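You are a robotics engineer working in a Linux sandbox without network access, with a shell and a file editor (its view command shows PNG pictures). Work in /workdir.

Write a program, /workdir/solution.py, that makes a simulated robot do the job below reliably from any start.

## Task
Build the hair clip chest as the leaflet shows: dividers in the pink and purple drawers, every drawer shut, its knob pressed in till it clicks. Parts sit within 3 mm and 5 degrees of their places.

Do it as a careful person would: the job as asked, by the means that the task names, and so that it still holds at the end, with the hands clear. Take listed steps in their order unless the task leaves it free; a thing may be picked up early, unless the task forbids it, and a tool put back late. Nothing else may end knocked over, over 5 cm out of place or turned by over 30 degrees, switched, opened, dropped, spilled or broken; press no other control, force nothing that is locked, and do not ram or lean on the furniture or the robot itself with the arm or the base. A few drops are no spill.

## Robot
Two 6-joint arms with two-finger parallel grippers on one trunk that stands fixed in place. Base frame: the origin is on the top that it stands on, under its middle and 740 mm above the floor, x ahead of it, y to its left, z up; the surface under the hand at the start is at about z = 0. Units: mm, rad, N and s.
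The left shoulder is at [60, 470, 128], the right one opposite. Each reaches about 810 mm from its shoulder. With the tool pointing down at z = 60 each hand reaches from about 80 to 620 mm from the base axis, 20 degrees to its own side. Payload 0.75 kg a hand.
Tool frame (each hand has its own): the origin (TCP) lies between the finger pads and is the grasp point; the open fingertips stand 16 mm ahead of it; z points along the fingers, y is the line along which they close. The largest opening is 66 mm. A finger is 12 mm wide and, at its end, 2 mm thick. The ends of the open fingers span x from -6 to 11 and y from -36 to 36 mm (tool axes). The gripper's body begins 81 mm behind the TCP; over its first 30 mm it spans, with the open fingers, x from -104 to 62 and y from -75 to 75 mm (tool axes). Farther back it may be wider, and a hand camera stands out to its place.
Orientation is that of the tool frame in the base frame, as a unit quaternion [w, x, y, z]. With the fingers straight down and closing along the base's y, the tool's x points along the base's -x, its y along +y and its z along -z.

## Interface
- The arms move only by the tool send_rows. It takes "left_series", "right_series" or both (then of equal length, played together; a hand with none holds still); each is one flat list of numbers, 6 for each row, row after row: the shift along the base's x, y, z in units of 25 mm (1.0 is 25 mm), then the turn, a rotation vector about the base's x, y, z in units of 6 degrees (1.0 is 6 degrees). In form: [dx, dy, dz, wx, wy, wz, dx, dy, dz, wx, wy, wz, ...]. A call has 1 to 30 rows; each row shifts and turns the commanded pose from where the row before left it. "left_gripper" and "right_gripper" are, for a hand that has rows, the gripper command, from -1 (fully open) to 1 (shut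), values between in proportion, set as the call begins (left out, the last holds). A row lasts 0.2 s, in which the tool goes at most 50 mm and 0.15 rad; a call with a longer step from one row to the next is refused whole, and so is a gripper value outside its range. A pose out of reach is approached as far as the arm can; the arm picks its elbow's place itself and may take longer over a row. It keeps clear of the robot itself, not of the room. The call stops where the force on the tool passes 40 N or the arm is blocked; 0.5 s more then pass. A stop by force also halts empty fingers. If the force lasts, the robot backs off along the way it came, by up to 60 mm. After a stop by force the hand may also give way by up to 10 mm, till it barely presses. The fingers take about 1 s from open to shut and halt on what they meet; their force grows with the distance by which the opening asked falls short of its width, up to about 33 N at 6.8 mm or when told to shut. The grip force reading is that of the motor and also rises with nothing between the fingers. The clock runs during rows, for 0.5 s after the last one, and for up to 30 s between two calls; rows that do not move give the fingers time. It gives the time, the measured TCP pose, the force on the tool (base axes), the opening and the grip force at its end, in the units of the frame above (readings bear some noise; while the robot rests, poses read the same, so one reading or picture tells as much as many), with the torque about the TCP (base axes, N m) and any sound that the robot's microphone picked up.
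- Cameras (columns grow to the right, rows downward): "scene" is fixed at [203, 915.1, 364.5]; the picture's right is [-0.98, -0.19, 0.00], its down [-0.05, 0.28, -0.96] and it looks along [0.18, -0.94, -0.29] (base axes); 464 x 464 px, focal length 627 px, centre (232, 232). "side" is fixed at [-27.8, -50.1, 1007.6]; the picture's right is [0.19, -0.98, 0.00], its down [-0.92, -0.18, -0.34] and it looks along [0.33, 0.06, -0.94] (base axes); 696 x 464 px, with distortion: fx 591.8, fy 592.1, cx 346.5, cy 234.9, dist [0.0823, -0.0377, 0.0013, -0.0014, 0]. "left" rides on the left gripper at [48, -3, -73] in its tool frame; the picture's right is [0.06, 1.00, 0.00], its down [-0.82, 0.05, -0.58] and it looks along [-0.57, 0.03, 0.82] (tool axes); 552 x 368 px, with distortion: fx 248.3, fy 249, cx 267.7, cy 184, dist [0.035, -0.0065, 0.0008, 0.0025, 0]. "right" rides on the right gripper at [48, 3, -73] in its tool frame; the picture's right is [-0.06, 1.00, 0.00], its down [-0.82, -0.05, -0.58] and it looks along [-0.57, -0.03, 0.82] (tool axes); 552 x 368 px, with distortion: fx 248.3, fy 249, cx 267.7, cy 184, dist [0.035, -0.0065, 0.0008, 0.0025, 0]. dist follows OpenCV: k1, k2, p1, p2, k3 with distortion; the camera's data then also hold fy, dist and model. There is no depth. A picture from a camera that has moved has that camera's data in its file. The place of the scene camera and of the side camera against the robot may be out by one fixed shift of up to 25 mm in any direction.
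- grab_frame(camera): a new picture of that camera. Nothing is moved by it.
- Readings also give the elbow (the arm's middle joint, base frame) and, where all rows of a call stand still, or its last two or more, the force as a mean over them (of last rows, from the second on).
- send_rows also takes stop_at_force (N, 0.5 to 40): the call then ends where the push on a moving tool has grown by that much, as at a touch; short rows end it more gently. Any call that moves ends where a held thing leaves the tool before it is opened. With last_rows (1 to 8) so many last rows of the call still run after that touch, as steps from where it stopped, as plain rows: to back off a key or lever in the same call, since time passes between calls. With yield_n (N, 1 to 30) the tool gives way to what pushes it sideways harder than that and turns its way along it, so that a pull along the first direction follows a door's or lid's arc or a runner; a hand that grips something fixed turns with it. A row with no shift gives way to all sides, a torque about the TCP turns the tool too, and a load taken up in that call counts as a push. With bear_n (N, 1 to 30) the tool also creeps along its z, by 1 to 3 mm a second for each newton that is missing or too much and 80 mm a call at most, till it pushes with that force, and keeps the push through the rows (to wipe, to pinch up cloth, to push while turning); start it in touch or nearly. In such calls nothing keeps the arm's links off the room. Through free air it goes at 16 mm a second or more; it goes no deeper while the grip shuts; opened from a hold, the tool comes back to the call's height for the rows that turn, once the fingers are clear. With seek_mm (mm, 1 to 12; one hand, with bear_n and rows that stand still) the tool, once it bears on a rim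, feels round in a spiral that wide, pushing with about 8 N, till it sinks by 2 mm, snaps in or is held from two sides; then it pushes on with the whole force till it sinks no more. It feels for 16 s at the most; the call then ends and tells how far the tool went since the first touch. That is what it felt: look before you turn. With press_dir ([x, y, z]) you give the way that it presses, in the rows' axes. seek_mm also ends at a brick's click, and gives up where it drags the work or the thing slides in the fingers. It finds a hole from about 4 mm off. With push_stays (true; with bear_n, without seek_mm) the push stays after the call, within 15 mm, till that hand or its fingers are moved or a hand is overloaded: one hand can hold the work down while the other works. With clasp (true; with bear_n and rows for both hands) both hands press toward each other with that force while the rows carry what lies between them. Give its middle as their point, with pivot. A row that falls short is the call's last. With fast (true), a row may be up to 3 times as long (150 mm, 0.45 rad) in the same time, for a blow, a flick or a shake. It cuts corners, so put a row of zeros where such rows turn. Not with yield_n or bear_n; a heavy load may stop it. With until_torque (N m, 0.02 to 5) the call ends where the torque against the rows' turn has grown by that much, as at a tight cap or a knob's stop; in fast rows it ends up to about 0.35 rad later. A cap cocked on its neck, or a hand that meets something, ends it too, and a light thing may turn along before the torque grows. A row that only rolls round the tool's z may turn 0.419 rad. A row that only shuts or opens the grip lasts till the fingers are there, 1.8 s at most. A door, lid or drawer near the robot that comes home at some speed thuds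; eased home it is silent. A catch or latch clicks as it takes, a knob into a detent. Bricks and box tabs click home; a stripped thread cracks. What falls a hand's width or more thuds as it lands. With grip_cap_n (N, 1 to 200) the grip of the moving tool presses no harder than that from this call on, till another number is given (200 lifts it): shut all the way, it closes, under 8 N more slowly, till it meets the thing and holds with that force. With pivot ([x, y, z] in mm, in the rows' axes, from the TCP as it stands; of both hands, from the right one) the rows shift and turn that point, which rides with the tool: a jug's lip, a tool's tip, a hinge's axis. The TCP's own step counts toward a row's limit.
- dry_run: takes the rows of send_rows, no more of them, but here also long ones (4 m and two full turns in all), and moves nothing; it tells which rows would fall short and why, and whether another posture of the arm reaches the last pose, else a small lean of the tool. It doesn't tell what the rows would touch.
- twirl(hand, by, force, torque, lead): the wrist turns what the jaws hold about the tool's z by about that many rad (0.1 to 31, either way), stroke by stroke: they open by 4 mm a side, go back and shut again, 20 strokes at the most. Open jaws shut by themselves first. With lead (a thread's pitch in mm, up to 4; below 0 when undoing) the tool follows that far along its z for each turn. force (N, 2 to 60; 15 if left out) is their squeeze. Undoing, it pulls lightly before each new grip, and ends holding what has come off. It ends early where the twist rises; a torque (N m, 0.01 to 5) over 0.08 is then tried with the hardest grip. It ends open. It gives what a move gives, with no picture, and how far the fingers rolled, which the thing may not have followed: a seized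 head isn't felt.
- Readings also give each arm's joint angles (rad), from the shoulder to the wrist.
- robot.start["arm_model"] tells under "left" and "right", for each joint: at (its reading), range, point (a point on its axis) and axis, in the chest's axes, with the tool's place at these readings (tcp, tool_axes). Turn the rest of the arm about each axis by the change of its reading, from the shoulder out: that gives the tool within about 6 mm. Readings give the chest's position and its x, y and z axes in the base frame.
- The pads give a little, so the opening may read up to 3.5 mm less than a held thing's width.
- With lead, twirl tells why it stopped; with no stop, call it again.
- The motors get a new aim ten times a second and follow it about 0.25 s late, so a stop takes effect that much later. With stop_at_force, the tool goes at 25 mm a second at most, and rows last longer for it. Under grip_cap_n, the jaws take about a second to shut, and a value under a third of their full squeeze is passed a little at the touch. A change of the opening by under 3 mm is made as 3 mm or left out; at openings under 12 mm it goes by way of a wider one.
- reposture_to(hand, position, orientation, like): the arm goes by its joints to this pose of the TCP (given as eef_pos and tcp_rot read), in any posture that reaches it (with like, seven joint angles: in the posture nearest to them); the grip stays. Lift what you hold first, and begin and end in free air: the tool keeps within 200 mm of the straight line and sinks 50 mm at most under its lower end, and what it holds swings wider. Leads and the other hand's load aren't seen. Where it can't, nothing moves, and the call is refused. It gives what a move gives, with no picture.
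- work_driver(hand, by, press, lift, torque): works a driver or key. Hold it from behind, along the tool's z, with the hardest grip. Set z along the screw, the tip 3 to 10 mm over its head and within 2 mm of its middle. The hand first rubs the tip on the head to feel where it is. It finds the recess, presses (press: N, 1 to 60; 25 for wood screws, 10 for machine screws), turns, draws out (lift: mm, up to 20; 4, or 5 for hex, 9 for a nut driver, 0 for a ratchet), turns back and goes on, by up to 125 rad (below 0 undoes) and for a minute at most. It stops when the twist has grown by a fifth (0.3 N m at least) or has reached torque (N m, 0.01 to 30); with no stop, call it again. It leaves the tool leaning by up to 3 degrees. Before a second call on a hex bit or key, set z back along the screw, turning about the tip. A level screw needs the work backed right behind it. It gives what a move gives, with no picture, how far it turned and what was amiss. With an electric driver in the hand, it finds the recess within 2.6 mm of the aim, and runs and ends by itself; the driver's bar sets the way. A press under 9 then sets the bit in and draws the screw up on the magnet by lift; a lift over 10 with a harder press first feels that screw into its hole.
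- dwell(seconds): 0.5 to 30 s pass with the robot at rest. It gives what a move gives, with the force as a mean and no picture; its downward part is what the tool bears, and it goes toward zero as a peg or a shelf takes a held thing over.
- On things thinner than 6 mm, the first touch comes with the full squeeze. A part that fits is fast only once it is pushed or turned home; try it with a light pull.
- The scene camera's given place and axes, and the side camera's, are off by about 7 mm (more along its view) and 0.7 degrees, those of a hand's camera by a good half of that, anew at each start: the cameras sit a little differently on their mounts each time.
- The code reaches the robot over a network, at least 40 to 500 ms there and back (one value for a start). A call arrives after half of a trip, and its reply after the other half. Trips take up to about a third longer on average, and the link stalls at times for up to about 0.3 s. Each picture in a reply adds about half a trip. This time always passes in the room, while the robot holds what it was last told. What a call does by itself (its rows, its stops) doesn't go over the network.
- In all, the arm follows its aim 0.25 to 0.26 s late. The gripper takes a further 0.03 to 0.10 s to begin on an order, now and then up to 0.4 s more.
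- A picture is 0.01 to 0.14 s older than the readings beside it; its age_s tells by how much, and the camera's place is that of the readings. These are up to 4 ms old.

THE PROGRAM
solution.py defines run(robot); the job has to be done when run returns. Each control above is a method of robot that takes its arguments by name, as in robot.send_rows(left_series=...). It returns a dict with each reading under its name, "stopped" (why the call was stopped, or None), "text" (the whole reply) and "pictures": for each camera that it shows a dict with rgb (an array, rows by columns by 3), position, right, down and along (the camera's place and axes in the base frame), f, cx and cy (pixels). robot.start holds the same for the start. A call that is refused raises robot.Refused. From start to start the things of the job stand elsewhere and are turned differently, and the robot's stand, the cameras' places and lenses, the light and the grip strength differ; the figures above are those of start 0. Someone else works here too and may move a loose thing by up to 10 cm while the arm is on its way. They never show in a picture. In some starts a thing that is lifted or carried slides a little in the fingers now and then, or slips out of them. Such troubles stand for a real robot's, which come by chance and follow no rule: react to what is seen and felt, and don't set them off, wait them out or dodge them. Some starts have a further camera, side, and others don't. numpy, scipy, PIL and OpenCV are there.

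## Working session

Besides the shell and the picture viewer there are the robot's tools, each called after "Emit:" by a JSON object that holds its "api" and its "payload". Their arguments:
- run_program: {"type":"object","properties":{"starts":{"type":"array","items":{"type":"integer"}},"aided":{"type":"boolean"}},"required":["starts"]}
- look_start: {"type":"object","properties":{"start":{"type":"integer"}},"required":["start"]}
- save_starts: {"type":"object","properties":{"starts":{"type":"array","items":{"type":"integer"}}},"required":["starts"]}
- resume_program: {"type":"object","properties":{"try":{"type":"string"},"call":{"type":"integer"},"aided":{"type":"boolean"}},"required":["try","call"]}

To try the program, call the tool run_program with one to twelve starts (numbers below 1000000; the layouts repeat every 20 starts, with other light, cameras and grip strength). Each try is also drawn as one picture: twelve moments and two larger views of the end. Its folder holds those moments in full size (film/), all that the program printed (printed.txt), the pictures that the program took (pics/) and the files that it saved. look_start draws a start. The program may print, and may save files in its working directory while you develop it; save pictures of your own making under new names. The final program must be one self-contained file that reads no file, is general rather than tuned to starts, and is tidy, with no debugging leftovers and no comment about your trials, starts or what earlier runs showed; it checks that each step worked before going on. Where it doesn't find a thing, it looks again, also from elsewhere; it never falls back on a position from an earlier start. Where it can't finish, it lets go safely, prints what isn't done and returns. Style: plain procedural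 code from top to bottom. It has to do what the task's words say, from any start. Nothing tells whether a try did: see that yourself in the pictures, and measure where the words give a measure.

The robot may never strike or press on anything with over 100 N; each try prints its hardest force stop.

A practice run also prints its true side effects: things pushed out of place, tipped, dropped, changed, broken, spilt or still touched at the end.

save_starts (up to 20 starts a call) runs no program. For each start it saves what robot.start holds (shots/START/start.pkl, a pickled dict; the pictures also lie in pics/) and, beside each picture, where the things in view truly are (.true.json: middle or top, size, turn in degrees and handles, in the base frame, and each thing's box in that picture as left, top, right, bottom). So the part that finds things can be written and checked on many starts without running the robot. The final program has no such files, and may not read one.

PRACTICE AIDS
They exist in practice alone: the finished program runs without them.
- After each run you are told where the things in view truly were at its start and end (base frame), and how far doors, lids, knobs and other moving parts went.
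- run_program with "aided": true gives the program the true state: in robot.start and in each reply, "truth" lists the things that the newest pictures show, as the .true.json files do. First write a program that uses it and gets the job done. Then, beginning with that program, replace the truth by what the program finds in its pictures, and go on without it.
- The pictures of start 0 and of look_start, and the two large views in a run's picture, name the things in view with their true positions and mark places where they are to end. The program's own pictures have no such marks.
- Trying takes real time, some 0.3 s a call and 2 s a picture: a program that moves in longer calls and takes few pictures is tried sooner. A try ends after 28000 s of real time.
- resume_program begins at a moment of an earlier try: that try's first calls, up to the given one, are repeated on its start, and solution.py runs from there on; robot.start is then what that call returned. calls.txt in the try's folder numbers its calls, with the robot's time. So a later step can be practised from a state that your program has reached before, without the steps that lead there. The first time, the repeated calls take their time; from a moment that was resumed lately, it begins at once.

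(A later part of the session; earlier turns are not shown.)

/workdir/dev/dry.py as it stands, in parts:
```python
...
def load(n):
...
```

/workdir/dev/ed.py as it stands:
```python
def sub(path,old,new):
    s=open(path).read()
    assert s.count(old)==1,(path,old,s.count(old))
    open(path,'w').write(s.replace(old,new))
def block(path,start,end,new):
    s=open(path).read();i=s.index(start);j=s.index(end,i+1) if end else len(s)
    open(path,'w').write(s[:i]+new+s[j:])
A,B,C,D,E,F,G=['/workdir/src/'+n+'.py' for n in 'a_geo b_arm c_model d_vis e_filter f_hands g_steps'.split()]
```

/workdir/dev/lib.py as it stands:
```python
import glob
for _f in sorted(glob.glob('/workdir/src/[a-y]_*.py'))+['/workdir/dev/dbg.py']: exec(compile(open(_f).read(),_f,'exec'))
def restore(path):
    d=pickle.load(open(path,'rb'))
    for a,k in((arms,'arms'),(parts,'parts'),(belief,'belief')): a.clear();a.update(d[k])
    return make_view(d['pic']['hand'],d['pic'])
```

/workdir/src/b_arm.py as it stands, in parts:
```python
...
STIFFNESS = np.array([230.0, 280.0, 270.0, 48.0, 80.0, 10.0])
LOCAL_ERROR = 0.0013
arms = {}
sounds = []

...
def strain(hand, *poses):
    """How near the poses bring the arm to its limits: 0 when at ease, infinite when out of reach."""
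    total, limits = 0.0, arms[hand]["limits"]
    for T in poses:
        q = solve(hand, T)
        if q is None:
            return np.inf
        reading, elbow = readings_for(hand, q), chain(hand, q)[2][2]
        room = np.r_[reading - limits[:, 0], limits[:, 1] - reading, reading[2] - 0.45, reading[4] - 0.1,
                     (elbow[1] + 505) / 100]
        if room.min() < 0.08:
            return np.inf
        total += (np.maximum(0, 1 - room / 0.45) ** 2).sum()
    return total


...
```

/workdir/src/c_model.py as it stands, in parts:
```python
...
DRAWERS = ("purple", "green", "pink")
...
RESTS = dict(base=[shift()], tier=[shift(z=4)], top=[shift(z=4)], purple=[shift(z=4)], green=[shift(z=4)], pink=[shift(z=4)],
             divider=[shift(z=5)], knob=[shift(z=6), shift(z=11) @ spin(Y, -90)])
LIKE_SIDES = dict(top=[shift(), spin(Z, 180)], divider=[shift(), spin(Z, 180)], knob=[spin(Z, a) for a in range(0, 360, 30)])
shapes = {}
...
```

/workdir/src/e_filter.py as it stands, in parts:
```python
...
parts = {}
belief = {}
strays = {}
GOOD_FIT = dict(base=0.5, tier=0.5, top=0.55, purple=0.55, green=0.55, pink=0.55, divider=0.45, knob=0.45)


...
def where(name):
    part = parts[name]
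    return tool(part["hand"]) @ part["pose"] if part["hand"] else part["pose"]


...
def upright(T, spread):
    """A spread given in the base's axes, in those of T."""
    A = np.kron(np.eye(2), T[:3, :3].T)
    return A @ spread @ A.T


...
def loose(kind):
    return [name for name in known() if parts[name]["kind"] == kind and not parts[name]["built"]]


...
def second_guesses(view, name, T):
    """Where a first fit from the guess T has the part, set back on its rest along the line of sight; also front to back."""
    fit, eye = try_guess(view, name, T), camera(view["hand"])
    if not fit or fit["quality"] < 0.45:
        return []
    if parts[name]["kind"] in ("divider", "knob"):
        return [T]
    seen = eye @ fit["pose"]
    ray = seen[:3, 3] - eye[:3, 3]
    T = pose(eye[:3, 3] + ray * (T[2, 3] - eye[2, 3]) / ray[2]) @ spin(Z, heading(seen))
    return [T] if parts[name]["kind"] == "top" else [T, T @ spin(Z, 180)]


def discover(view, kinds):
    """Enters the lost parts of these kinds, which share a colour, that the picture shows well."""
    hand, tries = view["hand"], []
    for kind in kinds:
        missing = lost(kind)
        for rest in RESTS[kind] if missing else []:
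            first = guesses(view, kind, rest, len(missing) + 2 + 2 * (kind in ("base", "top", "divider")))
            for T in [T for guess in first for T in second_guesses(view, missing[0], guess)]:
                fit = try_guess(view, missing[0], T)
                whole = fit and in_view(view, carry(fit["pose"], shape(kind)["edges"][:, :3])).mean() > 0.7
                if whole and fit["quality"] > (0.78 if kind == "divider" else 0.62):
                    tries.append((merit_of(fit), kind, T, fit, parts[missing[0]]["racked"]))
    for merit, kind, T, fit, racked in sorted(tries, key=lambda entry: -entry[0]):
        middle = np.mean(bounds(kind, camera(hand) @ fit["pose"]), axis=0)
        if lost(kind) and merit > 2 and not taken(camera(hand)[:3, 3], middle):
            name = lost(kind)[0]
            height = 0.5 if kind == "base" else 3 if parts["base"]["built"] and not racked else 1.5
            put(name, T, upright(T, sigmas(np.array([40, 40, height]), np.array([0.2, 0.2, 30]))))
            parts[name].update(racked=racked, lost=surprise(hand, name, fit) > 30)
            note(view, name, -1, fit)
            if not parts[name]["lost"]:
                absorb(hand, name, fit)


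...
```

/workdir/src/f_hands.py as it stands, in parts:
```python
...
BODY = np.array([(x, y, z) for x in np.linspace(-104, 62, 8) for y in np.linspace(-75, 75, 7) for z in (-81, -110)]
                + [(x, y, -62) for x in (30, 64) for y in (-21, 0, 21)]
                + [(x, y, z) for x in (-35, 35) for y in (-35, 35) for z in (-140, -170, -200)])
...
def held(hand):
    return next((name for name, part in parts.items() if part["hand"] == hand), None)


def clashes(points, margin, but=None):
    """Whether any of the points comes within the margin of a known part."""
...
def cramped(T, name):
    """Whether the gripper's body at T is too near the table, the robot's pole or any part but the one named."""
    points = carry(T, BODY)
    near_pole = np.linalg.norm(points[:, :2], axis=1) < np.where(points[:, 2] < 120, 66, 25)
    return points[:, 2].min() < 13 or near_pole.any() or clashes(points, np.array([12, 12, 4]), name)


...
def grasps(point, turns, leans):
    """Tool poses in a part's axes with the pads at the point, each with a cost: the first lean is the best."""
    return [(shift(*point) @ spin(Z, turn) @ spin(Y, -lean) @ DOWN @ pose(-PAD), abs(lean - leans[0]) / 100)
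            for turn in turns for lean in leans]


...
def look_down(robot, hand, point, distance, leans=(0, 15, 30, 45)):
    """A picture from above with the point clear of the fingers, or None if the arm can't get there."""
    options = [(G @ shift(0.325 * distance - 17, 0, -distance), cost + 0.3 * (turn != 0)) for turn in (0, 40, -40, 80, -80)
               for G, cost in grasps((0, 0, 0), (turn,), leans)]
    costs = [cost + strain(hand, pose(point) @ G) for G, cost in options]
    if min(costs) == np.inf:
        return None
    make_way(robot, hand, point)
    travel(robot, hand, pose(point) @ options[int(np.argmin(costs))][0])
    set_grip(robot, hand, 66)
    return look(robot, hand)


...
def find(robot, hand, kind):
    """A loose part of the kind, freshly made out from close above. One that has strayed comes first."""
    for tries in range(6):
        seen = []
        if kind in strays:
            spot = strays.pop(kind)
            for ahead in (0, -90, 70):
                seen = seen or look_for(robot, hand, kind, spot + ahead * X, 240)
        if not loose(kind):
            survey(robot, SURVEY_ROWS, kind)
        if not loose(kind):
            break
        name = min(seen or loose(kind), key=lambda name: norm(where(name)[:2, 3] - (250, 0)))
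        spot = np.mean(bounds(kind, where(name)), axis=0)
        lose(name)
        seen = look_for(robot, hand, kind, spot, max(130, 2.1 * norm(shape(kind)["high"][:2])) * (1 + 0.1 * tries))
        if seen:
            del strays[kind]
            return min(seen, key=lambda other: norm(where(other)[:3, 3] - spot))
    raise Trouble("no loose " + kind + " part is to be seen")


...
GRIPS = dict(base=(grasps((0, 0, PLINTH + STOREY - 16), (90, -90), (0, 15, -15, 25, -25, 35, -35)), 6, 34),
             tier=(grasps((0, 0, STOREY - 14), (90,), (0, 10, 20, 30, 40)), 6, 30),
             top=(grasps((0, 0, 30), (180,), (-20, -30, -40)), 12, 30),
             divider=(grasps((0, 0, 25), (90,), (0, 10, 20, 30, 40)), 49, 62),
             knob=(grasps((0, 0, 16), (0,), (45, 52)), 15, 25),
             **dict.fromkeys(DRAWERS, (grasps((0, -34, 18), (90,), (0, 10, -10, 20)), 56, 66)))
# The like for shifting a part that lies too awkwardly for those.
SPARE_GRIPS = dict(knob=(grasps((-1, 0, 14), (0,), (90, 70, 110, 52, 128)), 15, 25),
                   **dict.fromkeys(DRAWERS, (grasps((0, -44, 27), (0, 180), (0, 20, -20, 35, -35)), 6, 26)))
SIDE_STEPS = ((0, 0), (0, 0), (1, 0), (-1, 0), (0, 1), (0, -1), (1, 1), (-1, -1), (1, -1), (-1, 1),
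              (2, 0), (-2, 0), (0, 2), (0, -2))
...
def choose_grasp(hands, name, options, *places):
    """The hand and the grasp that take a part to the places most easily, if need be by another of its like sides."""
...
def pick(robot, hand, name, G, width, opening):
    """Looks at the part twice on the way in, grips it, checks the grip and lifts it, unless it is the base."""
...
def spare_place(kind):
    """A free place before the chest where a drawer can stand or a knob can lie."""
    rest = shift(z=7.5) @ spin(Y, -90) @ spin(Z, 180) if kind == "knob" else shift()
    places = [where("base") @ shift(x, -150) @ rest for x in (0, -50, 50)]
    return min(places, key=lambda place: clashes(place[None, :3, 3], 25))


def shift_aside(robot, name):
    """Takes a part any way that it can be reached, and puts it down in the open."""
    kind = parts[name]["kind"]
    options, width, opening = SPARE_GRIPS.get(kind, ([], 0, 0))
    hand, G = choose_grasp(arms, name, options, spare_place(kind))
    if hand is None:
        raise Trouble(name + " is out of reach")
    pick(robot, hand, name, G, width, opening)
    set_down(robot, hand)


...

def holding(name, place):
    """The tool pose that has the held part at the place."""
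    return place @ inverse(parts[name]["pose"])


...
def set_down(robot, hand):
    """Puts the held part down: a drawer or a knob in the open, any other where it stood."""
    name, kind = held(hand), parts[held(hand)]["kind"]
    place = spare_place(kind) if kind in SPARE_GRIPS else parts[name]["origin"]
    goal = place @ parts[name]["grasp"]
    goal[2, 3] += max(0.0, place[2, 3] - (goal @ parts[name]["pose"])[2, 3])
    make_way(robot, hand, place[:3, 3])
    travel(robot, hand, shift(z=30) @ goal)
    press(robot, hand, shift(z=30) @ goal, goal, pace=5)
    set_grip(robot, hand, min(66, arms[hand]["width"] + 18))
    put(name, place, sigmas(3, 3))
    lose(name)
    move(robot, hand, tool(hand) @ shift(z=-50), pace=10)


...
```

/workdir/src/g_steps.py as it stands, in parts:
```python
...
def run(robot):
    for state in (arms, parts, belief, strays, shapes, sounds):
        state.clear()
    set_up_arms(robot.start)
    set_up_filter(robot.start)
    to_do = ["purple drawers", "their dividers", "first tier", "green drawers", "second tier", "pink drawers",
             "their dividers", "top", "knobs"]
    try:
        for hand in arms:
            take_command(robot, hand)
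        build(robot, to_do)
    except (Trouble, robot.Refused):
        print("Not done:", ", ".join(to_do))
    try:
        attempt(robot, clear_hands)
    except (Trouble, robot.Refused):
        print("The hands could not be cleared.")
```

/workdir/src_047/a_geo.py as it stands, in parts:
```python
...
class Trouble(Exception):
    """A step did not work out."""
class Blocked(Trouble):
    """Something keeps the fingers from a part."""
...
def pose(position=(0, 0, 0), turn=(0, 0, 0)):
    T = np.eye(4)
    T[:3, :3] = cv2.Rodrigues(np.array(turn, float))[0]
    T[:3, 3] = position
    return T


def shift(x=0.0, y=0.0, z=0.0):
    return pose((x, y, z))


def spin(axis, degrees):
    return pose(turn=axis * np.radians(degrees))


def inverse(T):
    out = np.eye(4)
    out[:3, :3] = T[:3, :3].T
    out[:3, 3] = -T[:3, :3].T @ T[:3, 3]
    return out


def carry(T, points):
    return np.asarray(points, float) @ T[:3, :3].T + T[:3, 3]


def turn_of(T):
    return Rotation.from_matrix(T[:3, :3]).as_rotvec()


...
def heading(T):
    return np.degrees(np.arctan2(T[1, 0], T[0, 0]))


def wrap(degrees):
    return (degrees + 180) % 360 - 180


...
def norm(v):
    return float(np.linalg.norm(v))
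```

View /workdir/v/a.jpg

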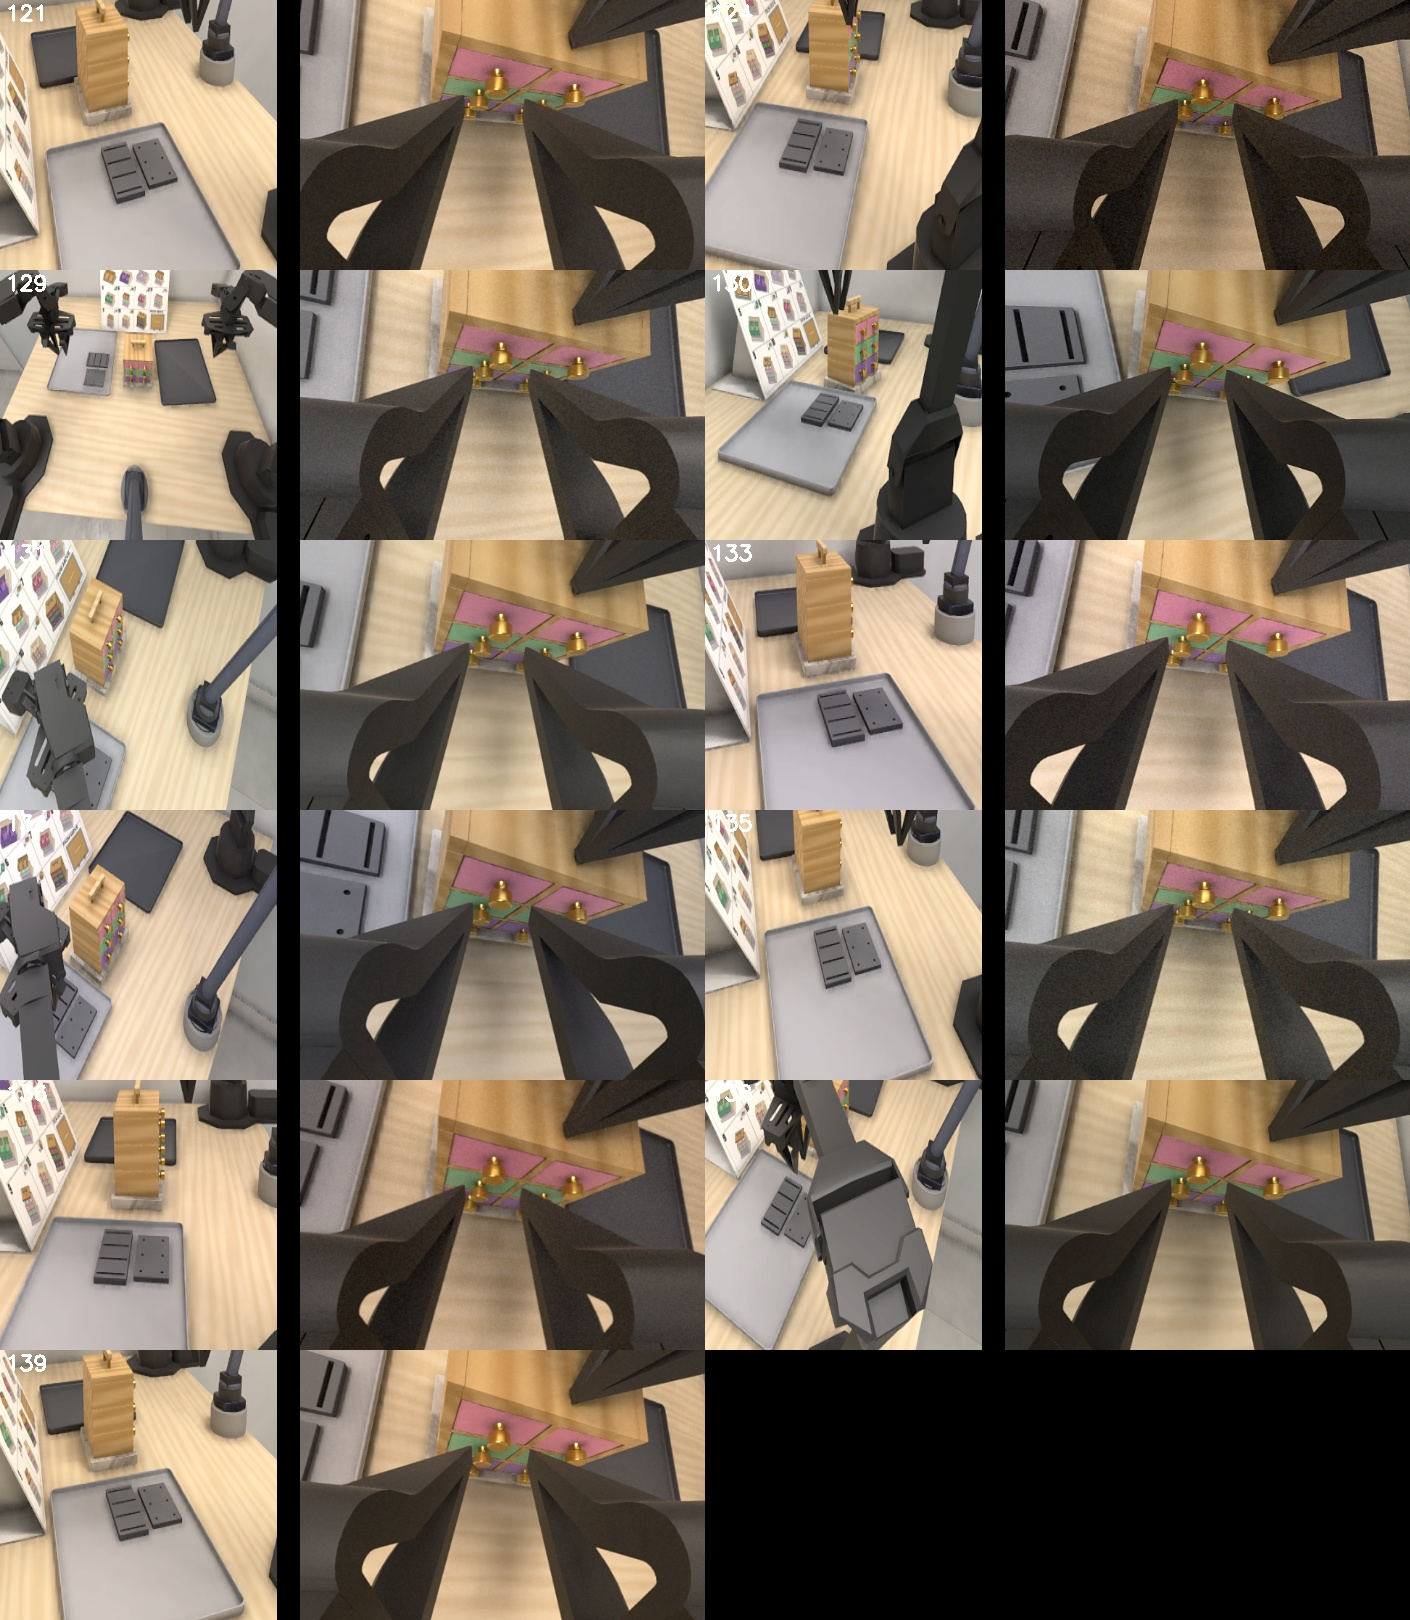

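```bash
cd /workdir && awk '$2>640 && $2<760' runs/047_start127/calls.txt | tr '\n' ';' ; echo; python3 - <<'EOF'
import glob,json
fs=sorted(glob.glob('/workdir/runs/047_start127/pics/*.json'),key=lambda f:int(f.split('/')[-1].split('_')[0]))
for f in fs:
    n=int(f.split('/')[-1].split('_')[0])
    if 340<n<470:
        j=json.load(open(f)); print(f.split('/')[-1],[round(x) for x in j['position']],j.get('t'),end=' | ')
print(j.keys())
EOF
```

```text
314 640.2 s send_rows;315 640.5 s grab_frame;316 642.1 s send_rows;317 643.4 s send_rows;318 644.7 s send_rows;319 646.0 s send_rows;320 648.1 s send_rows;321 652.2 s send_rows;322 653.4 s send_rows;323 653.6 s grab_frame;324 657.7 s send_rows;325 659.6 s send_rows;326 663.3 s send_rows;327 666.2 s send_rows;328 668.2 s send_rows;329 668.6 s grab_frame;330 673.7 s send_rows;331 673.9 s grab_frame;332 677.9 s send_rows;333 678.1 s grab_frame;334 680.4 s send_rows;335 680.6 s grab_frame;336 682.9 s send_rows;337 684.2 s send_rows;338 685.5 s send_rows;339 686.9 s send_rows;340 689.0 s send_rows;341 691.3 s send_rows;342 694.1 s send_rows;343 695.9 s send_rows;344 696.8 s reposture_to;345 698.5 s dwell;346 700.2 s send_rows;347 701.1 s reposture_to;348 703.5 s send_rows;349 706.0 s send_rows;350 706.2 s grab_frame;351 711.4 s send_rows;352 711.6 s grab_frame;353 717.8 s send_rows;354 718.0 s grab_frame;355 721.2 s send_rows;356 724.0 s send_rows;357 725.7 s send_rows;358 725.9 s grab_frame;359 729.2 s send_rows;360 729.4 s grab_frame;361 733.1 s send_rows;362 733.3 s grab_frame;363 737.3 s send_rows;364 741.0 s send_rows;365 741.3 s grab_frame;366 744.6 s send_rows;367 744.8 s grab_frame;368 748.7 s send_rows;369 748.9 s grab_frame;370 752.9 s send_rows;371 755.6 s send_rows;372 755.8 s grab_frame;373 759.1 s send_rows;374 759.3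 s grab_frame;
341_right.json [127, -126, 175] None | 344_right.json [127, -126, 175] None | 349_right.json [230, -234, 244] None | 351_right.json [174, -232, 151] None | 353_right.json [189, -232, 116] None | 358_right.json [117, 30, 214] None | 360_right.json [141, 30, 197] None | 369_right.json [211, 28, 192] None | 375_right.json [199, 28, 246] None | 377_right.json [350, -321, 239] None | 379_right.json [344, -321, 178] None | 382_right.json [342, -320, 136] None | 397_right.json [309, -324, 329] None | 399_right.json [310, -223, 331] None | 402_right.json [378, -326, 333] None | 406_left.json [274, 368, 316] None | 408_left.json [274, 213, 316] None | 410_left.json [193, 57, 296] None | 413_right.json [194, -65, 308] None | 415_right.json [272, -214, 325] None | 417_right.json [270, -364, 322] None | 421_left.json [161, 369, 316] None | 423_left.json [158, 214, 314] None | 425_left.json [156, 60, 317] None | 428_right.json [157, -65, 333] None | 430_right.json [153, -211, 326] None | 432_right.json [164, -176, 257] None | 435_left.json [385, 367, 318] None | 437_left.json [384, 212, 318] None | 440_left.json [303, 57, 297] None | 443_right.json [304, -65, 306] None | 445_right.json [385, -216, 324] None | 447_right.json [384, -368, 322] None | 454_left.json [275, 368, 316] None | 456_left.json [274, 214, 316] None | 458_left.json [194, 54, 295] None | 462_right.json [194, -64, 307] None | 464_right.json [274, -214, 327] None | 466_right.json [272, -364, 324] None | 469_left.json [162, 368, 315] None | dict_keys(['position', 'right', 'down', 'along', 'f', 'cx', 'cy', 'fy', 'dist', 'model', 'age_s'])
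```

```bash
cd /workdir && python3 - <<'EOF'
import cv2,numpy as np
ims=[]
for n in '377 382 397 399 402 417'.split():
    im=cv2.imread('runs/047_start127/pics/%s_right.png'%n).astype(float); im=np.clip(255*(im/np.percentile(im,99.5))**.8,0,255).astype(np.uint8)
    cv2.putText(im,n,(5,20),0,.7,(255,255,255),2); ims.append(im)
cv2.imwrite('v/a.jpg',np.vstack([np.hstack(ims[i:i+2]) for i in range(0,6,2)]))
EOF
for f in 041_start65 042_start81 042_start91 042_start98 046_start101 036_start21 036_start31; do echo $f; grep -B3 -A14 "STOP.*left the tool" runs/$f/out.txt | grep -v "fr [di]" | grep "pick miss\|STOP\|TEXT\|s-1" | cut -c1-150; done
```

```text
041_start65
  pick miss purple 1 [-0.51  0.45  0.28  0.11 -0.15  0.09]
  STOP 49 stopped in row 8 (right hand): the held thing left the tool; the commanded pose is now the measured one
    [57 r] purple 1 s-1 q0.85 n90 chi2 [-0.05 -0.36  1.16  0.27  0.03 -0.01]
    [59 r] purple 1 s-1 q0.91 n140 chi0 [-0.02 -0.15  0.51  0.06  0.   -0.  ]
042_start81
  pick miss tier 1 [-0.39 -0.17 -0.37  0.23 -0.44 -0.08]
  STOP 187 stopped in row 8 (left hand): the held thing left the tool; the commanded pose is now the measured one
    [195 l] tier 1 s-1 q0.90 n130 chi1 [-0.   -0.18  0.51  0.14 -0.02  0.  ]
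    [197 l] tier 1 s-1 q0.90 n154 chi1 [ 0.01 -0.19  0.61  0.17  0.14  0.  ]
042_start91
  pick miss tier 2 [ 0.69  0.1   0.26  0.06 -0.19 -0.22]
  STOP 256 stopped in row 7 (left hand): the held thing left the tool; the commanded pose is now the measured one
    [264 l] tier 2 s-1 q0.89 n129 chi0 [ 0.   -0.17  0.51  0.07  0.    0.  ]
    [266 l] tier 2 s-1 q0.89 n153 chi0 [ -0.   -16.13   0.59  -0.01   0.05   0.01]
  pick miss tier 2 [-1.68 -0.55 -0.38  0.06 -0.2  -0.25]
  STOP 321 stopped in row 7 (left hand): the held thing left the tool; the commanded pose is now the measured one
    [329 l] tier 2 s-1 q0.89 n129 chi1 [ 0.03 -1.2   0.46  0.13 -0.    0.09]
    [331 l] tier 2 s-1 q0.89 n151 chi1 [ 0.01 -0.22  0.69  0.12  0.08 -0.  ]
042_start98
  pick miss purple 2 [ 0.37 -0.27  0.15 -0.08 -0.13 -0.07]
  STOP 79 stopped in row 8 (right hand): the held thing left the tool; the commanded pose is now the measured one
    [87 r] purple 2 s-1 q0.94 n99 chi0 [ 0.11  0.31 -0.94  0.12 -0.02 -0.01]
    [89 r] purple 2 s-1 q0.93 n150 chi0 [ 0.01  0.17 -0.63  0.07  0.02  0.  ]
046_start101
  pick miss pink 2 [ 0.48 -0.18 -0.43  0.12  0.39 -0.1 ]
  STOP 325 stopped in row 6 (right hand): the held thing left the tool; the commanded pose is now the measured one
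    [333 r] pink 2 s-1 q0.95 n104 chi0 [ 0.    0.12 -0.31  0.2   0.01 -0.01]
    [335 r] pink 2 s-1 q0.93 n144 chi0 [-0.12  0.06 -0.17  0.07  0.05  0.01]
036_start21
  pick miss tier 2 [ 0.4   0.43 -0.5  -0.16  0.14 -0.03]
  STOP 290 stopped in row 6 (left hand): the held thing left the tool; the commanded pose is now the measured one
    [300 l] tier 2 s-1 q0.83 n113 chi1 [-1.94  1.44 -0.66 -0.23  0.19  1.85]
    [302 l] tier 2 s-1 q0.89 n161 chi2 [0.74 0.68 1.   0.08 0.38 0.69]
  pick miss tier 2 [0.44 0.29 0.25 0.   0.24 0.13]
  pick miss pink 1 [ 0.81 -0.23  0.1  -0.17  0.11  0.07]
  STOP 344 stopped in row 8 (right hand): the held thing left the tool; the commanded pose is now the measured one
    [352 r] pink 1 s-1 q0.95 n141 chi1 [ -5.27  -1.81   0.71   0.13  -0.01 -30.58]
  pick miss pink 1 [-0.36 -0.54  0.09 -0.29 -0.72  0.25]
036_start31
  pick miss tier 1 [-0.14  0.38  0.26 -0.02 -0.12 -0.15]
  STOP 215 stopped in row 9 (left hand): the held thing left the tool; the commanded pose is now the measured one
    [225 l] tier 1 s-1 q0.94 n126 chi28 [ -3.31 -11.38  11.66  -0.02  -0.2    5.34]
    [227 l] tier 1 s-1 q0.91 n168 chi18 [ 1.78 -2.08  5.98 -0.63  0.18 -2.34]
  pick miss tier 1 [-0.53 -0.2   0.4   0.   -0.03  0.06]
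  pick miss pink 1 [-0.09 -0.14  0.43  0.03 -0.13 -0.21]
  STOP 381 stopped in row 8 (right hand): the held thing left the tool; the commanded pose is now the measured one
    [389 r] pink 1 s-1 q0.95 n128 chi0 [-1.25 -2.9  -0.69 -0.12  0.01  0.76]
  pick miss pink 1 [-0.41  0.14  0.2  -0.05  0.16  0.08]
```

View /workdir/v/a.jpg

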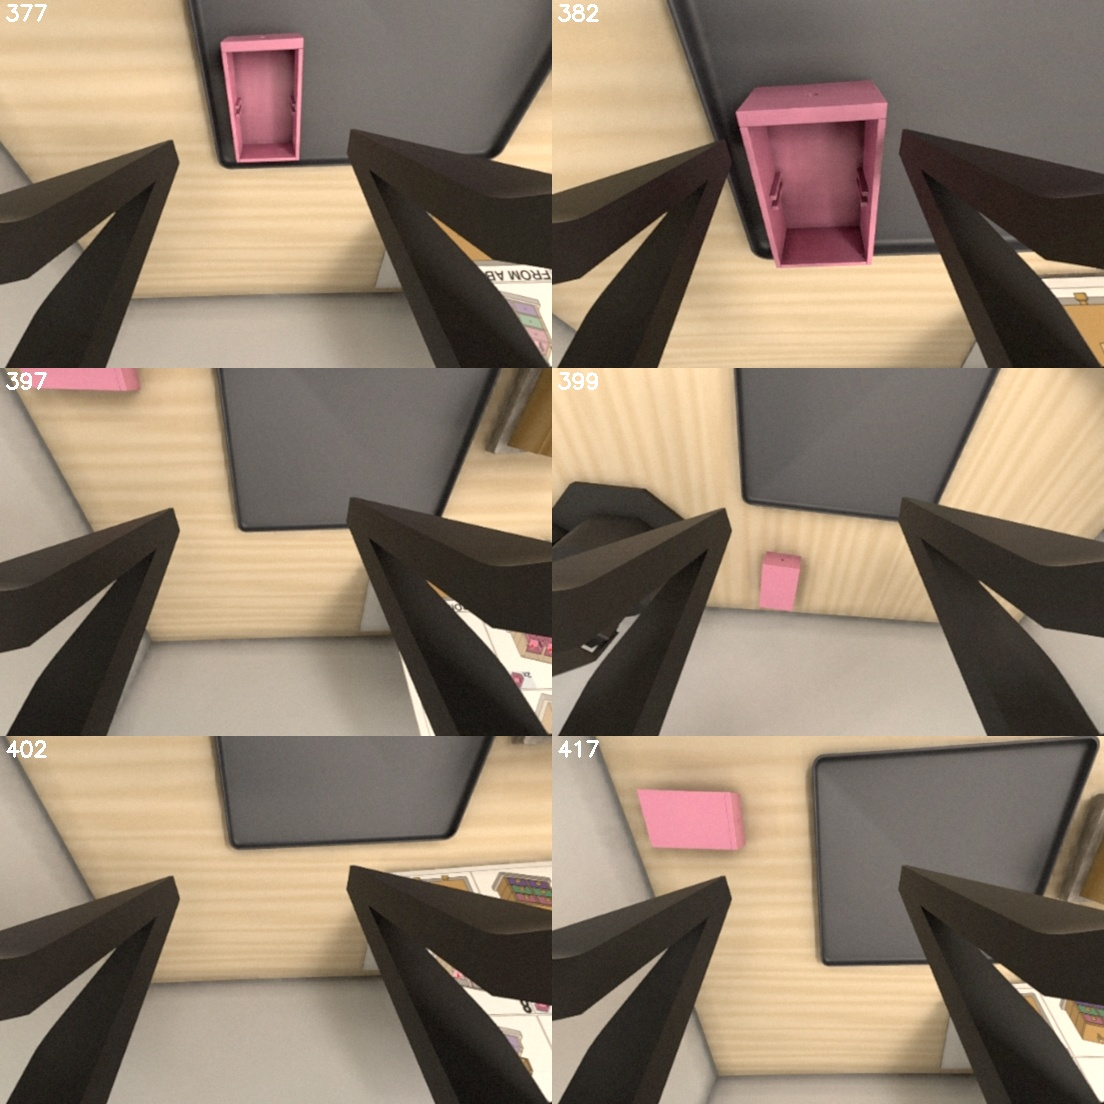

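```bash
cd /workdir && cat > /tmp/e.py <<'EOF'
exec(open('dev/ed.py').read())
sub(C,'''LIKE_SIDES = dict(''','''# How a drawer may have tipped over: onto an end, onto a side, or upside down.
TIPPED_RESTS = [shift(z=49) @ spin(X, -90), shift(z=30) @ spin(Y, 90), shift(z=36) @ spin(Y, 180)]
LIKE_SIDES = dict(''')
sub(E,'''strays = {}
''','''strays = {}
maybe_tipped = set()
''')
sub(E,'''    T = pose(eye[:3, 3] + ray * (T[2, 3] - eye[2, 3]) / ray[2]) @ spin(Z, heading(seen))
''','''    middle = eye[:3, 3] + ray * (T[2, 3] - eye[2, 3]) / ray[2]
    T = pose(middle) @ spin(Z, heading(seen @ inverse(T))) @ pose(turn=turn_of(T))
''')
sub(E,'''        for rest in RESTS[kind] if missing else []:
''','''        for rest in RESTS[kind] + TIPPED_RESTS * (kind in maybe_tipped) if missing else []:
''')
sub(G,'(arms, parts, belief, strays, shapes, sounds)','(arms, parts, belief, strays, maybe_tipped, shapes, sounds)')
EOF
python3 /tmp/e.py; grep -n "def restore" -A6 dev/lib.py; ls runs/046_start100 | head -30; python3 - <<'EOF'
import json
for n in (417,399,466):
    print(json.load(open('/workdir/runs/047_start127/pics/%d_right.json'%n)))
EOF
```

```text
3:def restore(path):
4-    d=pickle.load(open(path,'rb'))
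5-    for a,k in((arms,'arms'),(parts,'parts'),(belief,'belief')): a.clear();a.update(d[k])
6-    return make_view(d['pic']['hand'],d['pic'])
0006.jpg
0006.pkl
0008.jpg
0008.pkl
0010.jpg
0010.pkl
0013.jpg
0013.pkl
0015.jpg
0015.pkl
0017.jpg
0017.pkl
0020.jpg
0020.pkl
0023.jpg
0023.pkl
0025.jpg
0025.pkl
0028.jpg
0028.pkl
0040.jpg
0040.pkl
0042.jpg
0042.pkl
0044.jpg
0044.pkl
0046.jpg
0046.pkl
0052.jpg
0052.pkl
{'position': [270.5, -363.7, 322.5], 'right': [0.0644, 0.9949, 0.0769], 'down': [0.9214, -0.0889, 0.3781], 'along': [0.383, 0.0465, -0.9226], 'f': 248.3, 'cx': 267.7, 'cy': 184.0, 'fy': 249.0, 'dist': [0.035, -0.0065, 0.0008, 0.0025, 0], 'model': 'radial', 'age_s': 0.112}
{'position': [310.3, -223.1, 331.2], 'right': [0.9913, 0.1174, -0.0604], 'down': [0.1317, -0.8526, 0.5057], 'along': [0.0079, -0.5093, -0.8606], 'f': 248.3, 'cx': 267.7, 'cy': 184.0, 'fy': 249.0, 'dist': [0.035, -0.0065, 0.0008, 0.0025, 0], 'model': 'radial', 'age_s': 0.119}
{'position': [272.2, -364.3, 323.6], 'right': [0.0686, 0.9945, 0.0789], 'down': [0.9206, -0.0936, 0.3791], 'along': [0.3844, 0.0467, -0.9219], 'f': 248.3, 'cx': 267.7, 'cy': 184.0, 'fy': 249.0, 'dist': [0.035, -0.0065, 0.0008, 0.0025, 0], 'model': 'radial', 'age_s': 0.099}
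```

Emit:
{"api": "save_starts", "payload": {"starts": [127]}}

```text
shots/127: start.pkl, pics/000_scene.true.json, pics/000_right.true.json, pics/000_left.true.json, pics/000_side.true.json
```

```bash
cd /workdir && cat > /tmp/e.py <<'EOF'
exec(open('dev/ed.py').read())
sub(B,'''LOCAL_ERROR = 0.0013
''','''LOCAL_ERROR = 0.0013
WALL_Y = -550.0
''')
sub(B,'(elbow[1] + 505) / 100]','(elbow[1] - WALL_Y - 45) / 100]')
sub(F,'''    """Whether the gripper's body at T is too near the table, the robot's pole or any part but the one named."""
    points = carry(T, BODY)
    near_pole = np.linalg.norm(points[:, :2], axis=1) < np.where(points[:, 2] < 120, 66, 25)
    return points[:, 2].min() < 13 or near_pole.any() or clashes(points, np.array([12, 12, 4]), name)
''','''    """Whether the gripper's body at T is too near the table, the wall, the robot's pole or any part but the one named."""
    points = carry(T, BODY)
    near_room = (points[:, 1] < WALL_Y + 10) | (points[:, 2] < 13)
    near_pole = np.linalg.norm(points[:, :2], axis=1) < np.where(points[:, 2] < 120, 66, 25)
    return near_room.any() or near_pole.any() or clashes(points, np.array([12, 12, 4]), name)
''')
sub(F,'''    costs = [cost + strain(hand, pose(point) @ G) for G, cost in options]
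    if min(costs) == np.inf:''','''    costs = [np.inf if cramped(pose(point) @ G, None) else cost + strain(hand, pose(point) @ G) for G, cost in options]
    if min(costs) == np.inf:''')
sub(F,'''        if not loose(kind):
            break
        name = min(seen''','''        if not loose(kind) and kind in DRAWERS and kind not in maybe_tipped:
            maybe_tipped.add(kind)
            continue
        if not loose(kind):
            break
        name = min(seen''')
sub(F,'''SIDE_STEPS = (''','''# The like for giving a tipped drawer a quarter turn: across a corner at either end, or by its front wall.
TURNING_GRIPS = [(grasps((0, -34 * end, 17), (90 * end * way,), way * np.array((35, 55, 125, 145))), 56, 66)
                 for end in (1, -1) for way in (1, -1)]
TURNING_GRIPS += [(grasps((8 * side, -44, 27), (90 - 90 * side * way,), way * np.array((35, 55))), 6, 26)
                  for side in (1, -1) for way in (1, -1)]
SIDE_STEPS = (''')
block(F,'def shift_aside(','def holding(','''def plan_shift(name):
    """The hand, the grip and the place to take a part out of an awkward spot."""
    kind = parts[name]["kind"]
    options, width, opening = SPARE_GRIPS.get(kind, ([], 0, 0))
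    hand, G = choose_grasp(arms, name, options, spare_place(kind))
    return hand, (G, width, opening), spare_place(kind)


def plan_turn(name):
    """The like to give a tipped drawer a quarter turn toward upright."""
    T, spot = where(name), spare_place(parts[name]["kind"])
    places = [spot @ spin(Z, turn) @ rest for turn in range(0, 360, 45)
              for rest in (shift(), shift(0, -17, 47) @ spin(X, -90), shift(0, 17, 47) @ spin(X, 90))
              if 0.5 < rest[2, 2] - T[2, 2] < 1.5]
    plans = [(np.inf, None, None, None)]
    for options, width, opening in TURNING_GRIPS:
        for G, place in ((G, place) for G, _ in options for place in places):
            ends = [T @ G, place @ G]
            if all(end[2, 2] < -0.5 and not cramped(end, name) for end in ends):
                poses = ends + [end @ shift(z=-65) for end in ends] + [shift(z=45) @ end for end in ends]
                plans += [(strain(hand, *poses), hand, (G, width, opening), place) for hand in arms]
    return min(plans, key=lambda plan: plan[0])[1:]


def shift_aside(robot, name):
    """Takes a part any way that it can be reached, and puts it down in the open, better placed than it was."""
    tipped = parts[name]["kind"] in DRAWERS and where(name)[2, 2] < 0.7
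    hand, grip, place = plan_turn(name) if tipped else plan_shift(name)
    log('  aside', name, hand, tipped, where(name)[:3].ravel(), place[:3].ravel() if hand else None)
    if hand is None:
        raise Trouble(name + " is out of reach")
    pick(robot, hand, name, *grip)
    parts[name]["origin"] = place
    set_down(robot, hand)


def fetch(robot, hand, kind, *places):
    """Finds a part of the kind that is to go to the places, picks it up and lifts it clear, unless the hand holds one."""
    options, width, opening = GRIPS[kind]
    for other in arms:
        if held(other) and (other != hand or not any((G == parts[held(hand)]["grasp"]).all() for G, _ in options)):
            set_down(robot, other)
    for _ in range(4):
        if held(hand):
            return held(hand)
        name = find(robot, hand, kind)
        G = choose_grasp([hand], name, options, *places)[1]
        try:
            if G is None:
                raise Blocked("there is no room for the hand at " + name)
            pick(robot, hand, name, G, width, opening)
        except Blocked:
            shift_aside(robot, name)
    if not held(hand):
        raise Trouble("no " + kind + " part can be taken")
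    return held(hand)


''')
sub(F,'''    """Puts the held part down: a drawer or a knob in the open, any other where it stood."""
    name, kind = held(hand), parts[held(hand)]["kind"]
    place = spare_place(kind) if kind in SPARE_GRIPS else parts[name]["origin"]
''','''    """Puts the held part down: a knob in the open, any other at its origin."""
    name = held(hand)
    place = spare_place("knob") if parts[name]["kind"] == "knob" else parts[name]["origin"]
''')
EOF
python3 /tmp/e.py; cat > dev/tp1.py <<'EOF'
exec(open('/workdir/dev/lib.py').read())
log=lambda *a:None
d=pickle.load(open('/workdir/runs/046_start101/cp_14.pk','rb'))
for a,k in((arms,'arms'),(parts,'parts'),(belief,'belief')): a.clear();a.update(d[k])
print([(n,p['built']) for n,p in parts.items() if p['kind'] in DRAWERS])
name=loose('pink')[0]
for o in loose('pink')[1:]: parts[o]['lost']=True
for ri,rest in enumerate([TIPPED_RESTS[0],TIPPED_RESTS[0]@spin(Z,180),TIPPED_RESTS[1],TIPPED_RESTS[1]@spin(Z,180),TIPPED_RESTS[2]]):
    for xy in ((282,-503),(300,-250),(430,-330),(200,-100)):
        out=[];t=time.time()
        for yaw in range(0,360,45):
            parts[name]['pose']=shift(*xy)@spin(Z,yaw)@rest
            h,g,p=plan_turn(name)
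            out.append('-' if h is None else h[0]+('%d'%round(p[2,2])))
        print(ri,xy,out,round((time.time()-t)/8,1),flush=True)
EOF
grep "^== " runs/046_start101/out.txt | sed -n 12,18p; OMP_NUM_THREADS=1 python3 dev/tp1.py
```

```text
== 11 check_on None at call 199 t=382 cpu=41
== 12 put_drawer green 2 at call 220 t=423 cpu=43
== 13 shut_drawer None at call 227 t=437 cpu=44
== 14 put_drawer green 1 at call 248 t=475 cpu=46
== 15 shut_drawer None at call 255 t=491 cpu=47
== 16 put_on tier 2 at call 284 t=542 cpu=49
== 17 check_on None at call 287 t=547 cpu=49
[('purple 1', True), ('purple 2', True), ('green 1', True), ('green 2', True), ('pink 1', False), ('pink 2', False)]
0 (282, -503) ['r1', '-', '-', '-', '-', '-', '-', 'r1'] 0.0
0 (300, -250) ['l1', 'r1', 'r1', '-', 'r1', 'r1', '-', '-'] 0.1
0 (430, -330) ['r1', 'r1', '-', 'r1', '-', 'r1', '-', '-'] 0.1
0 (200, -100) ['l1', '-', '-', '-', '-', 'r1', '-', '-'] 0.0
1 (282, -503) ['r1', '-', '-', '-', '-', '-', '-', 'r1'] 0.0
1 (300, -250) ['l1', 'r1', 'r1', '-', 'r1', 'r1', '-', '-'] 0.1
1 (430, -330) ['r1', 'r1', '-', 'r1', '-', 'r1', '-', '-'] 0.1
1 (200, -100) ['l1', '-', '-', '-', '-', 'r1', '-', '-'] 0.0
2 (282, -503) ['-', '-', 'r1', 'r1', '-', '-', '-', '-'] 0.0
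2 (300, -250) ['r1', 'r1', '-', '-', 'r1', '-', 'r1', 'r1'] 0.1
2 (430, -330) ['r1', '-', 'r1', 'r1', 'r1', 'r1', 'r1', '-'] 0.1
2 (200, -100) ['-', '-', '-', '-', '-', 'r1', 'r1', 'r1'] 0.0
3 (282, -503) ['r1', 'r1', 'r1', '-', '-', '-', '-', '-'] 0.0
3 (300, -250) ['r1', '-', '-', 'r1', 'r1', 'r1', 'r1', 'r1'] 0.1
3 (430, -330) ['-', 'r1', 'r1', 'r1', 'r1', '-', 'r1', 'r1'] 0.1
3 (200, -100) ['-', '-', 'l1', '-', 'r1', 'r1', 'r1', 'r1'] 0.1
4 (282, -503) ['r0', '-', '-', 'r0', 'r0', '-', '-', 'r0'] 0.0
4 (300, -250) ['r0', 'r0', 'r0', '-', 'r0', 'r0', 'r0', '-'] 0.1
4 (430, -330) ['r0', 'r0', 'r0', 'r0', 'r0', 'r0', 'r0', 'r0'] 0.2
4 (200, -100) ['r0', 'r0', '-', 'r0', 'r0', 'r0', '-', 'r0'] 0.1
```

```bash
cd /workdir && cat > /tmp/e.py <<'EOF'
exec(open('dev/ed.py').read())
sub(C,'[shift(z=49) @ spin(X, -90), shift(z=30) @ spin(Y, 90), shift(z=36) @ spin(Y, 180)]','[shift(0, -17, 47) @ spin(X, -90), shift(-17, 0, 28) @ spin(Y, 90), shift(z=34) @ spin(Y, 180)]')
block(F,'# The like for shifting a part that lies','SIDE_STEPS = (','''# The like for shifting a knob that lies too awkwardly for those.
SPARE_KNOB_GRIP = (grasps((-1, 0, 14), (0,), (90, 70, 110, 52, 128)), 15, 25)
''')
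block(F,'def plan_shift(','def fetch(','''def spare_drawer_grips():
    """Ways to take a drawer however it rests: by its front wall, across its width at either end, or across its height."""
    grips = [(G, 6, 26) for G, _ in grasps((0, -44, 27), (0, 180), (0, 20, -20))]
    for side in (1, -1):
        for way in (1, -1):
            leans = way * np.array((35, 45, 55, 0, 90, 125, 135, 145, 180))
            grips += [(G, 6, 26) for G, _ in grasps((8 * side, -44, 27), (90 - 90 * side * way,), leans[:3])]
            grips += [(G, 56, 66) for G, _ in grasps((0, -34 * side, 17), (90 * side * way,), leans)]
        grips += [(spin(Y, 90 * side) @ G, 34, 56) for G, _ in grasps((-17 * side, -42, 14), (90, -90), (0, 25, -25))]
    return grips


def plan_regrasp(name):
    """The first of the few easy moves that bring a drawer upright to the spare place: its hand, grip and place."""
    spot = spare_place(parts[name]["kind"])
    rests = [shift()] + TIPPED_RESTS + [rest @ spin(Z, 180) for rest in TIPPED_RESTS[:2]]
    places = [spot @ spin(Z, turn) @ rest for rest in rests for turn in range(0, 360, 45)]
    ways = [(hand, grip) for hand in arms for grip in spare_drawer_grips()]
    costs = np.full((len(places) + 1, len(ways)), np.inf)
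    for i, place in enumerate(places + [where(name)]):
        for k, (hand, (G, width, _)) in enumerate(ways):
            T = place @ G
            if T[2, 2] < -0.5 and abs(T[2, 1]) < 0.25 and not cramped(T, name):
                costs[i, k] = 1 + width / 100 + strain(hand, T, T @ shift(z=-65), shift(z=45) @ T)
    moves = costs[:, None] + costs[None, :-1]
    to_go = np.where(np.arange(len(places)) == 0, 0, np.inf)
    for _ in range(3):
        to_go = np.minimum(to_go, (moves[:-1].min(2) + to_go).min(1))
    totals = moves[-1] + to_go[:, None]
    i, k = np.unravel_index(totals.argmin(), totals.shape)
    log('  plan', totals.min(), i, k)
    return (*ways[k], places[i]) if totals[i, k] < np.inf else (None, None, None)


def shift_aside(robot, name):
    """Takes a drawer or a knob any way that it can be reached, and puts it down in the open."""
    hand = None
    if parts[name]["kind"] in DRAWERS:
        hand, grip, place = plan_regrasp(name)
    elif parts[name]["kind"] == "knob":
        place = spare_place("knob")
        hand, G = choose_grasp(arms, name, SPARE_KNOB_GRIP[0], place)
        grip = (G, *SPARE_KNOB_GRIP[1:])
    if hand is None:
        raise Trouble(name + " is out of reach")
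    log('  aside', name, hand, where(name)[:3].ravel(), place[:3].ravel(), grip[1])
    pick(robot, hand, name, *grip)
    parts[name]["origin"] = place
    set_down(robot, hand)


''')
EOF
python3 /tmp/e.py; cat > dev/tp1.py <<'EOF'
exec(open('/workdir/dev/lib.py').read())
log=lambda *a:None
d=pickle.load(open('/workdir/runs/046_start101/cp_14.pk','rb'))
for a,k in((arms,'arms'),(parts,'parts'),(belief,'belief')): a.clear();a.update(d[k])
name=loose('pink')[0]
for o in loose('pink')[1:]: parts[o]['lost']=True
_st=strain;CA={}
def strain(h,*P):
    k=(h,P[0].round(3).tobytes())
    if k not in CA: CA[k]=_st(h,*P)
    return CA[k]
def code(T): return 'U' if T[2,2]>.7 else 'D' if T[2,2]<-.7 else 'E' if abs(T[2,1])>.7 else 'S'
for ri,rest in list(enumerate([shift(),TIPPED_RESTS[0],TIPPED_RESTS[1],TIPPED_RESTS[1]@spin(Z,180),TIPPED_RESTS[2]]))[int(sys.argv[1])::2]:
    for xy in ((282,-500),(300,-250),(430,-330),(200,-100)):
        out=[];t=time.time()
        for yaw in range(0,360,60):
            parts[name]['pose']=shift(*xy)@spin(Z,yaw)@rest;s=''
            for _ in range(5):
                t1=time.time();h,g,p=plan_regrasp(name);t1=time.time()-t1
                if h is None: s+='-';break
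                s+=h[0]+code(p)+str(g[1]);parts[name]['pose']=p
                if code(p)=='U' and abs(wrap(heading(p)-heading(where('base'))))<5: break
            out.append(s)
        print(code(rest),xy,out,round((time.time()-t)/6,1),flush=True)
EOF
export OMP_NUM_THREADS=1 OPENBLAS_NUM_THREADS=1; (python3 dev/tp1.py 0 > v/d1.txt & python3 dev/tp1.py 1 > v/d2.txt; wait); cat v/d1.txt v/d2.txt
```

```text
U (282, -500) ['rU56', '-', 'rU6', 'rU6', 'rU6lU6', '-'] 0.7
U (300, -250) ['rU6', 'rU6', 'rU6', 'rU6', 'rU6', 'rU6'] 0.5
U (430, -330) ['rU6', 'rU6', 'rU6', 'rU6', 'rU6', 'rU6'] 0.5
U (200, -100) ['rU6', 'rU56', 'rU6', 'rU6', 'rU6', 'lU6'] 0.4
S (282, -500) ['-', '-', 'rU6lU6', 'rS34lU6', '-', '-'] 0.4
S (300, -250) ['rU6lU6', 'rU6lU6', 'rS34lU6', 'rU6lU6', 'rS34lU6', 'rU6lU6'] 0.6
S (430, -330) ['rU6lU6', 'rU6lU6', 'rU6lU6', 'rU6lU6', 'rU6lU6', 'rU6lU6'] 0.6
S (200, -100) ['lS34lU6', 'rS34lU6', 'lU6', 'lS6lU6', 'rU6lU6', 'rU6lU6'] 0.5
D (282, -500) ['rE56lU56lU6', '-', '-', 'rE56lU56lU6', '-', '-'] 1.1
D (300, -250) ['rE56lU56lU6', 'rE56lU56lU6', 'rE56lU56lU6', 'rE56lU56lU6', 'rE56lU56lU6', 'rE56lU56lU6'] 0.9
D (430, -330) ['rE56lU56lU6', 'rE56lU56lU6', 'rE56lU56lU6', 'rE56lU56lU6', 'rE56lU56lU6', 'rE56lU56lU6'] 0.9
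D (200, -100) ['rE56lU56lU6', 'rE56lU56lU6', 'rE56lU56lU6', 'rE56lU56lU6', 'rE56lU56lU6', 'rE56lU56lU6'] 0.9
E (282, -500) ['rU56lU6', '-', '-', 'rE56lU56lU6', '-', '-'] 1.5
E (300, -250) ['rU56lU6', 'rU56lU6', 'rE56lE56lU56lU6', 'rU56lU6', 'rU56lU6', 'rE56lU56lU6'] 0.8
E (430, -330) ['rU56lU6', 'rU56lU6', 'rU56lU6', 'rU56lU6', 'rU56lU6', 'rE56lU56lU6'] 0.7
E (200, -100) ['lU56lU6', 'lU56lU6', 'rU56lU6', 'rU56lU6', 'rU56lU6', 'rE56lE56lU56lU6'] 0.7
S (282, -500) ['rU6', 'rU6', '-', '-', '-', '-'] 0.3
S (300, -250) ['rU6', 'rS34rU6', 'rU6', 'rS34rU6', 'rU6', 'rU6'] 0.4
S (430, -330) ['rU6', 'rU6', 'rU6', 'rU6', 'rU6', 'rU6'] 0.4
S (200, -100) ['rS34rU6', 'rS34rU6', 'rS34rU6', 'rU6', 'rS34rU6', 'rU6'] 0.5
```

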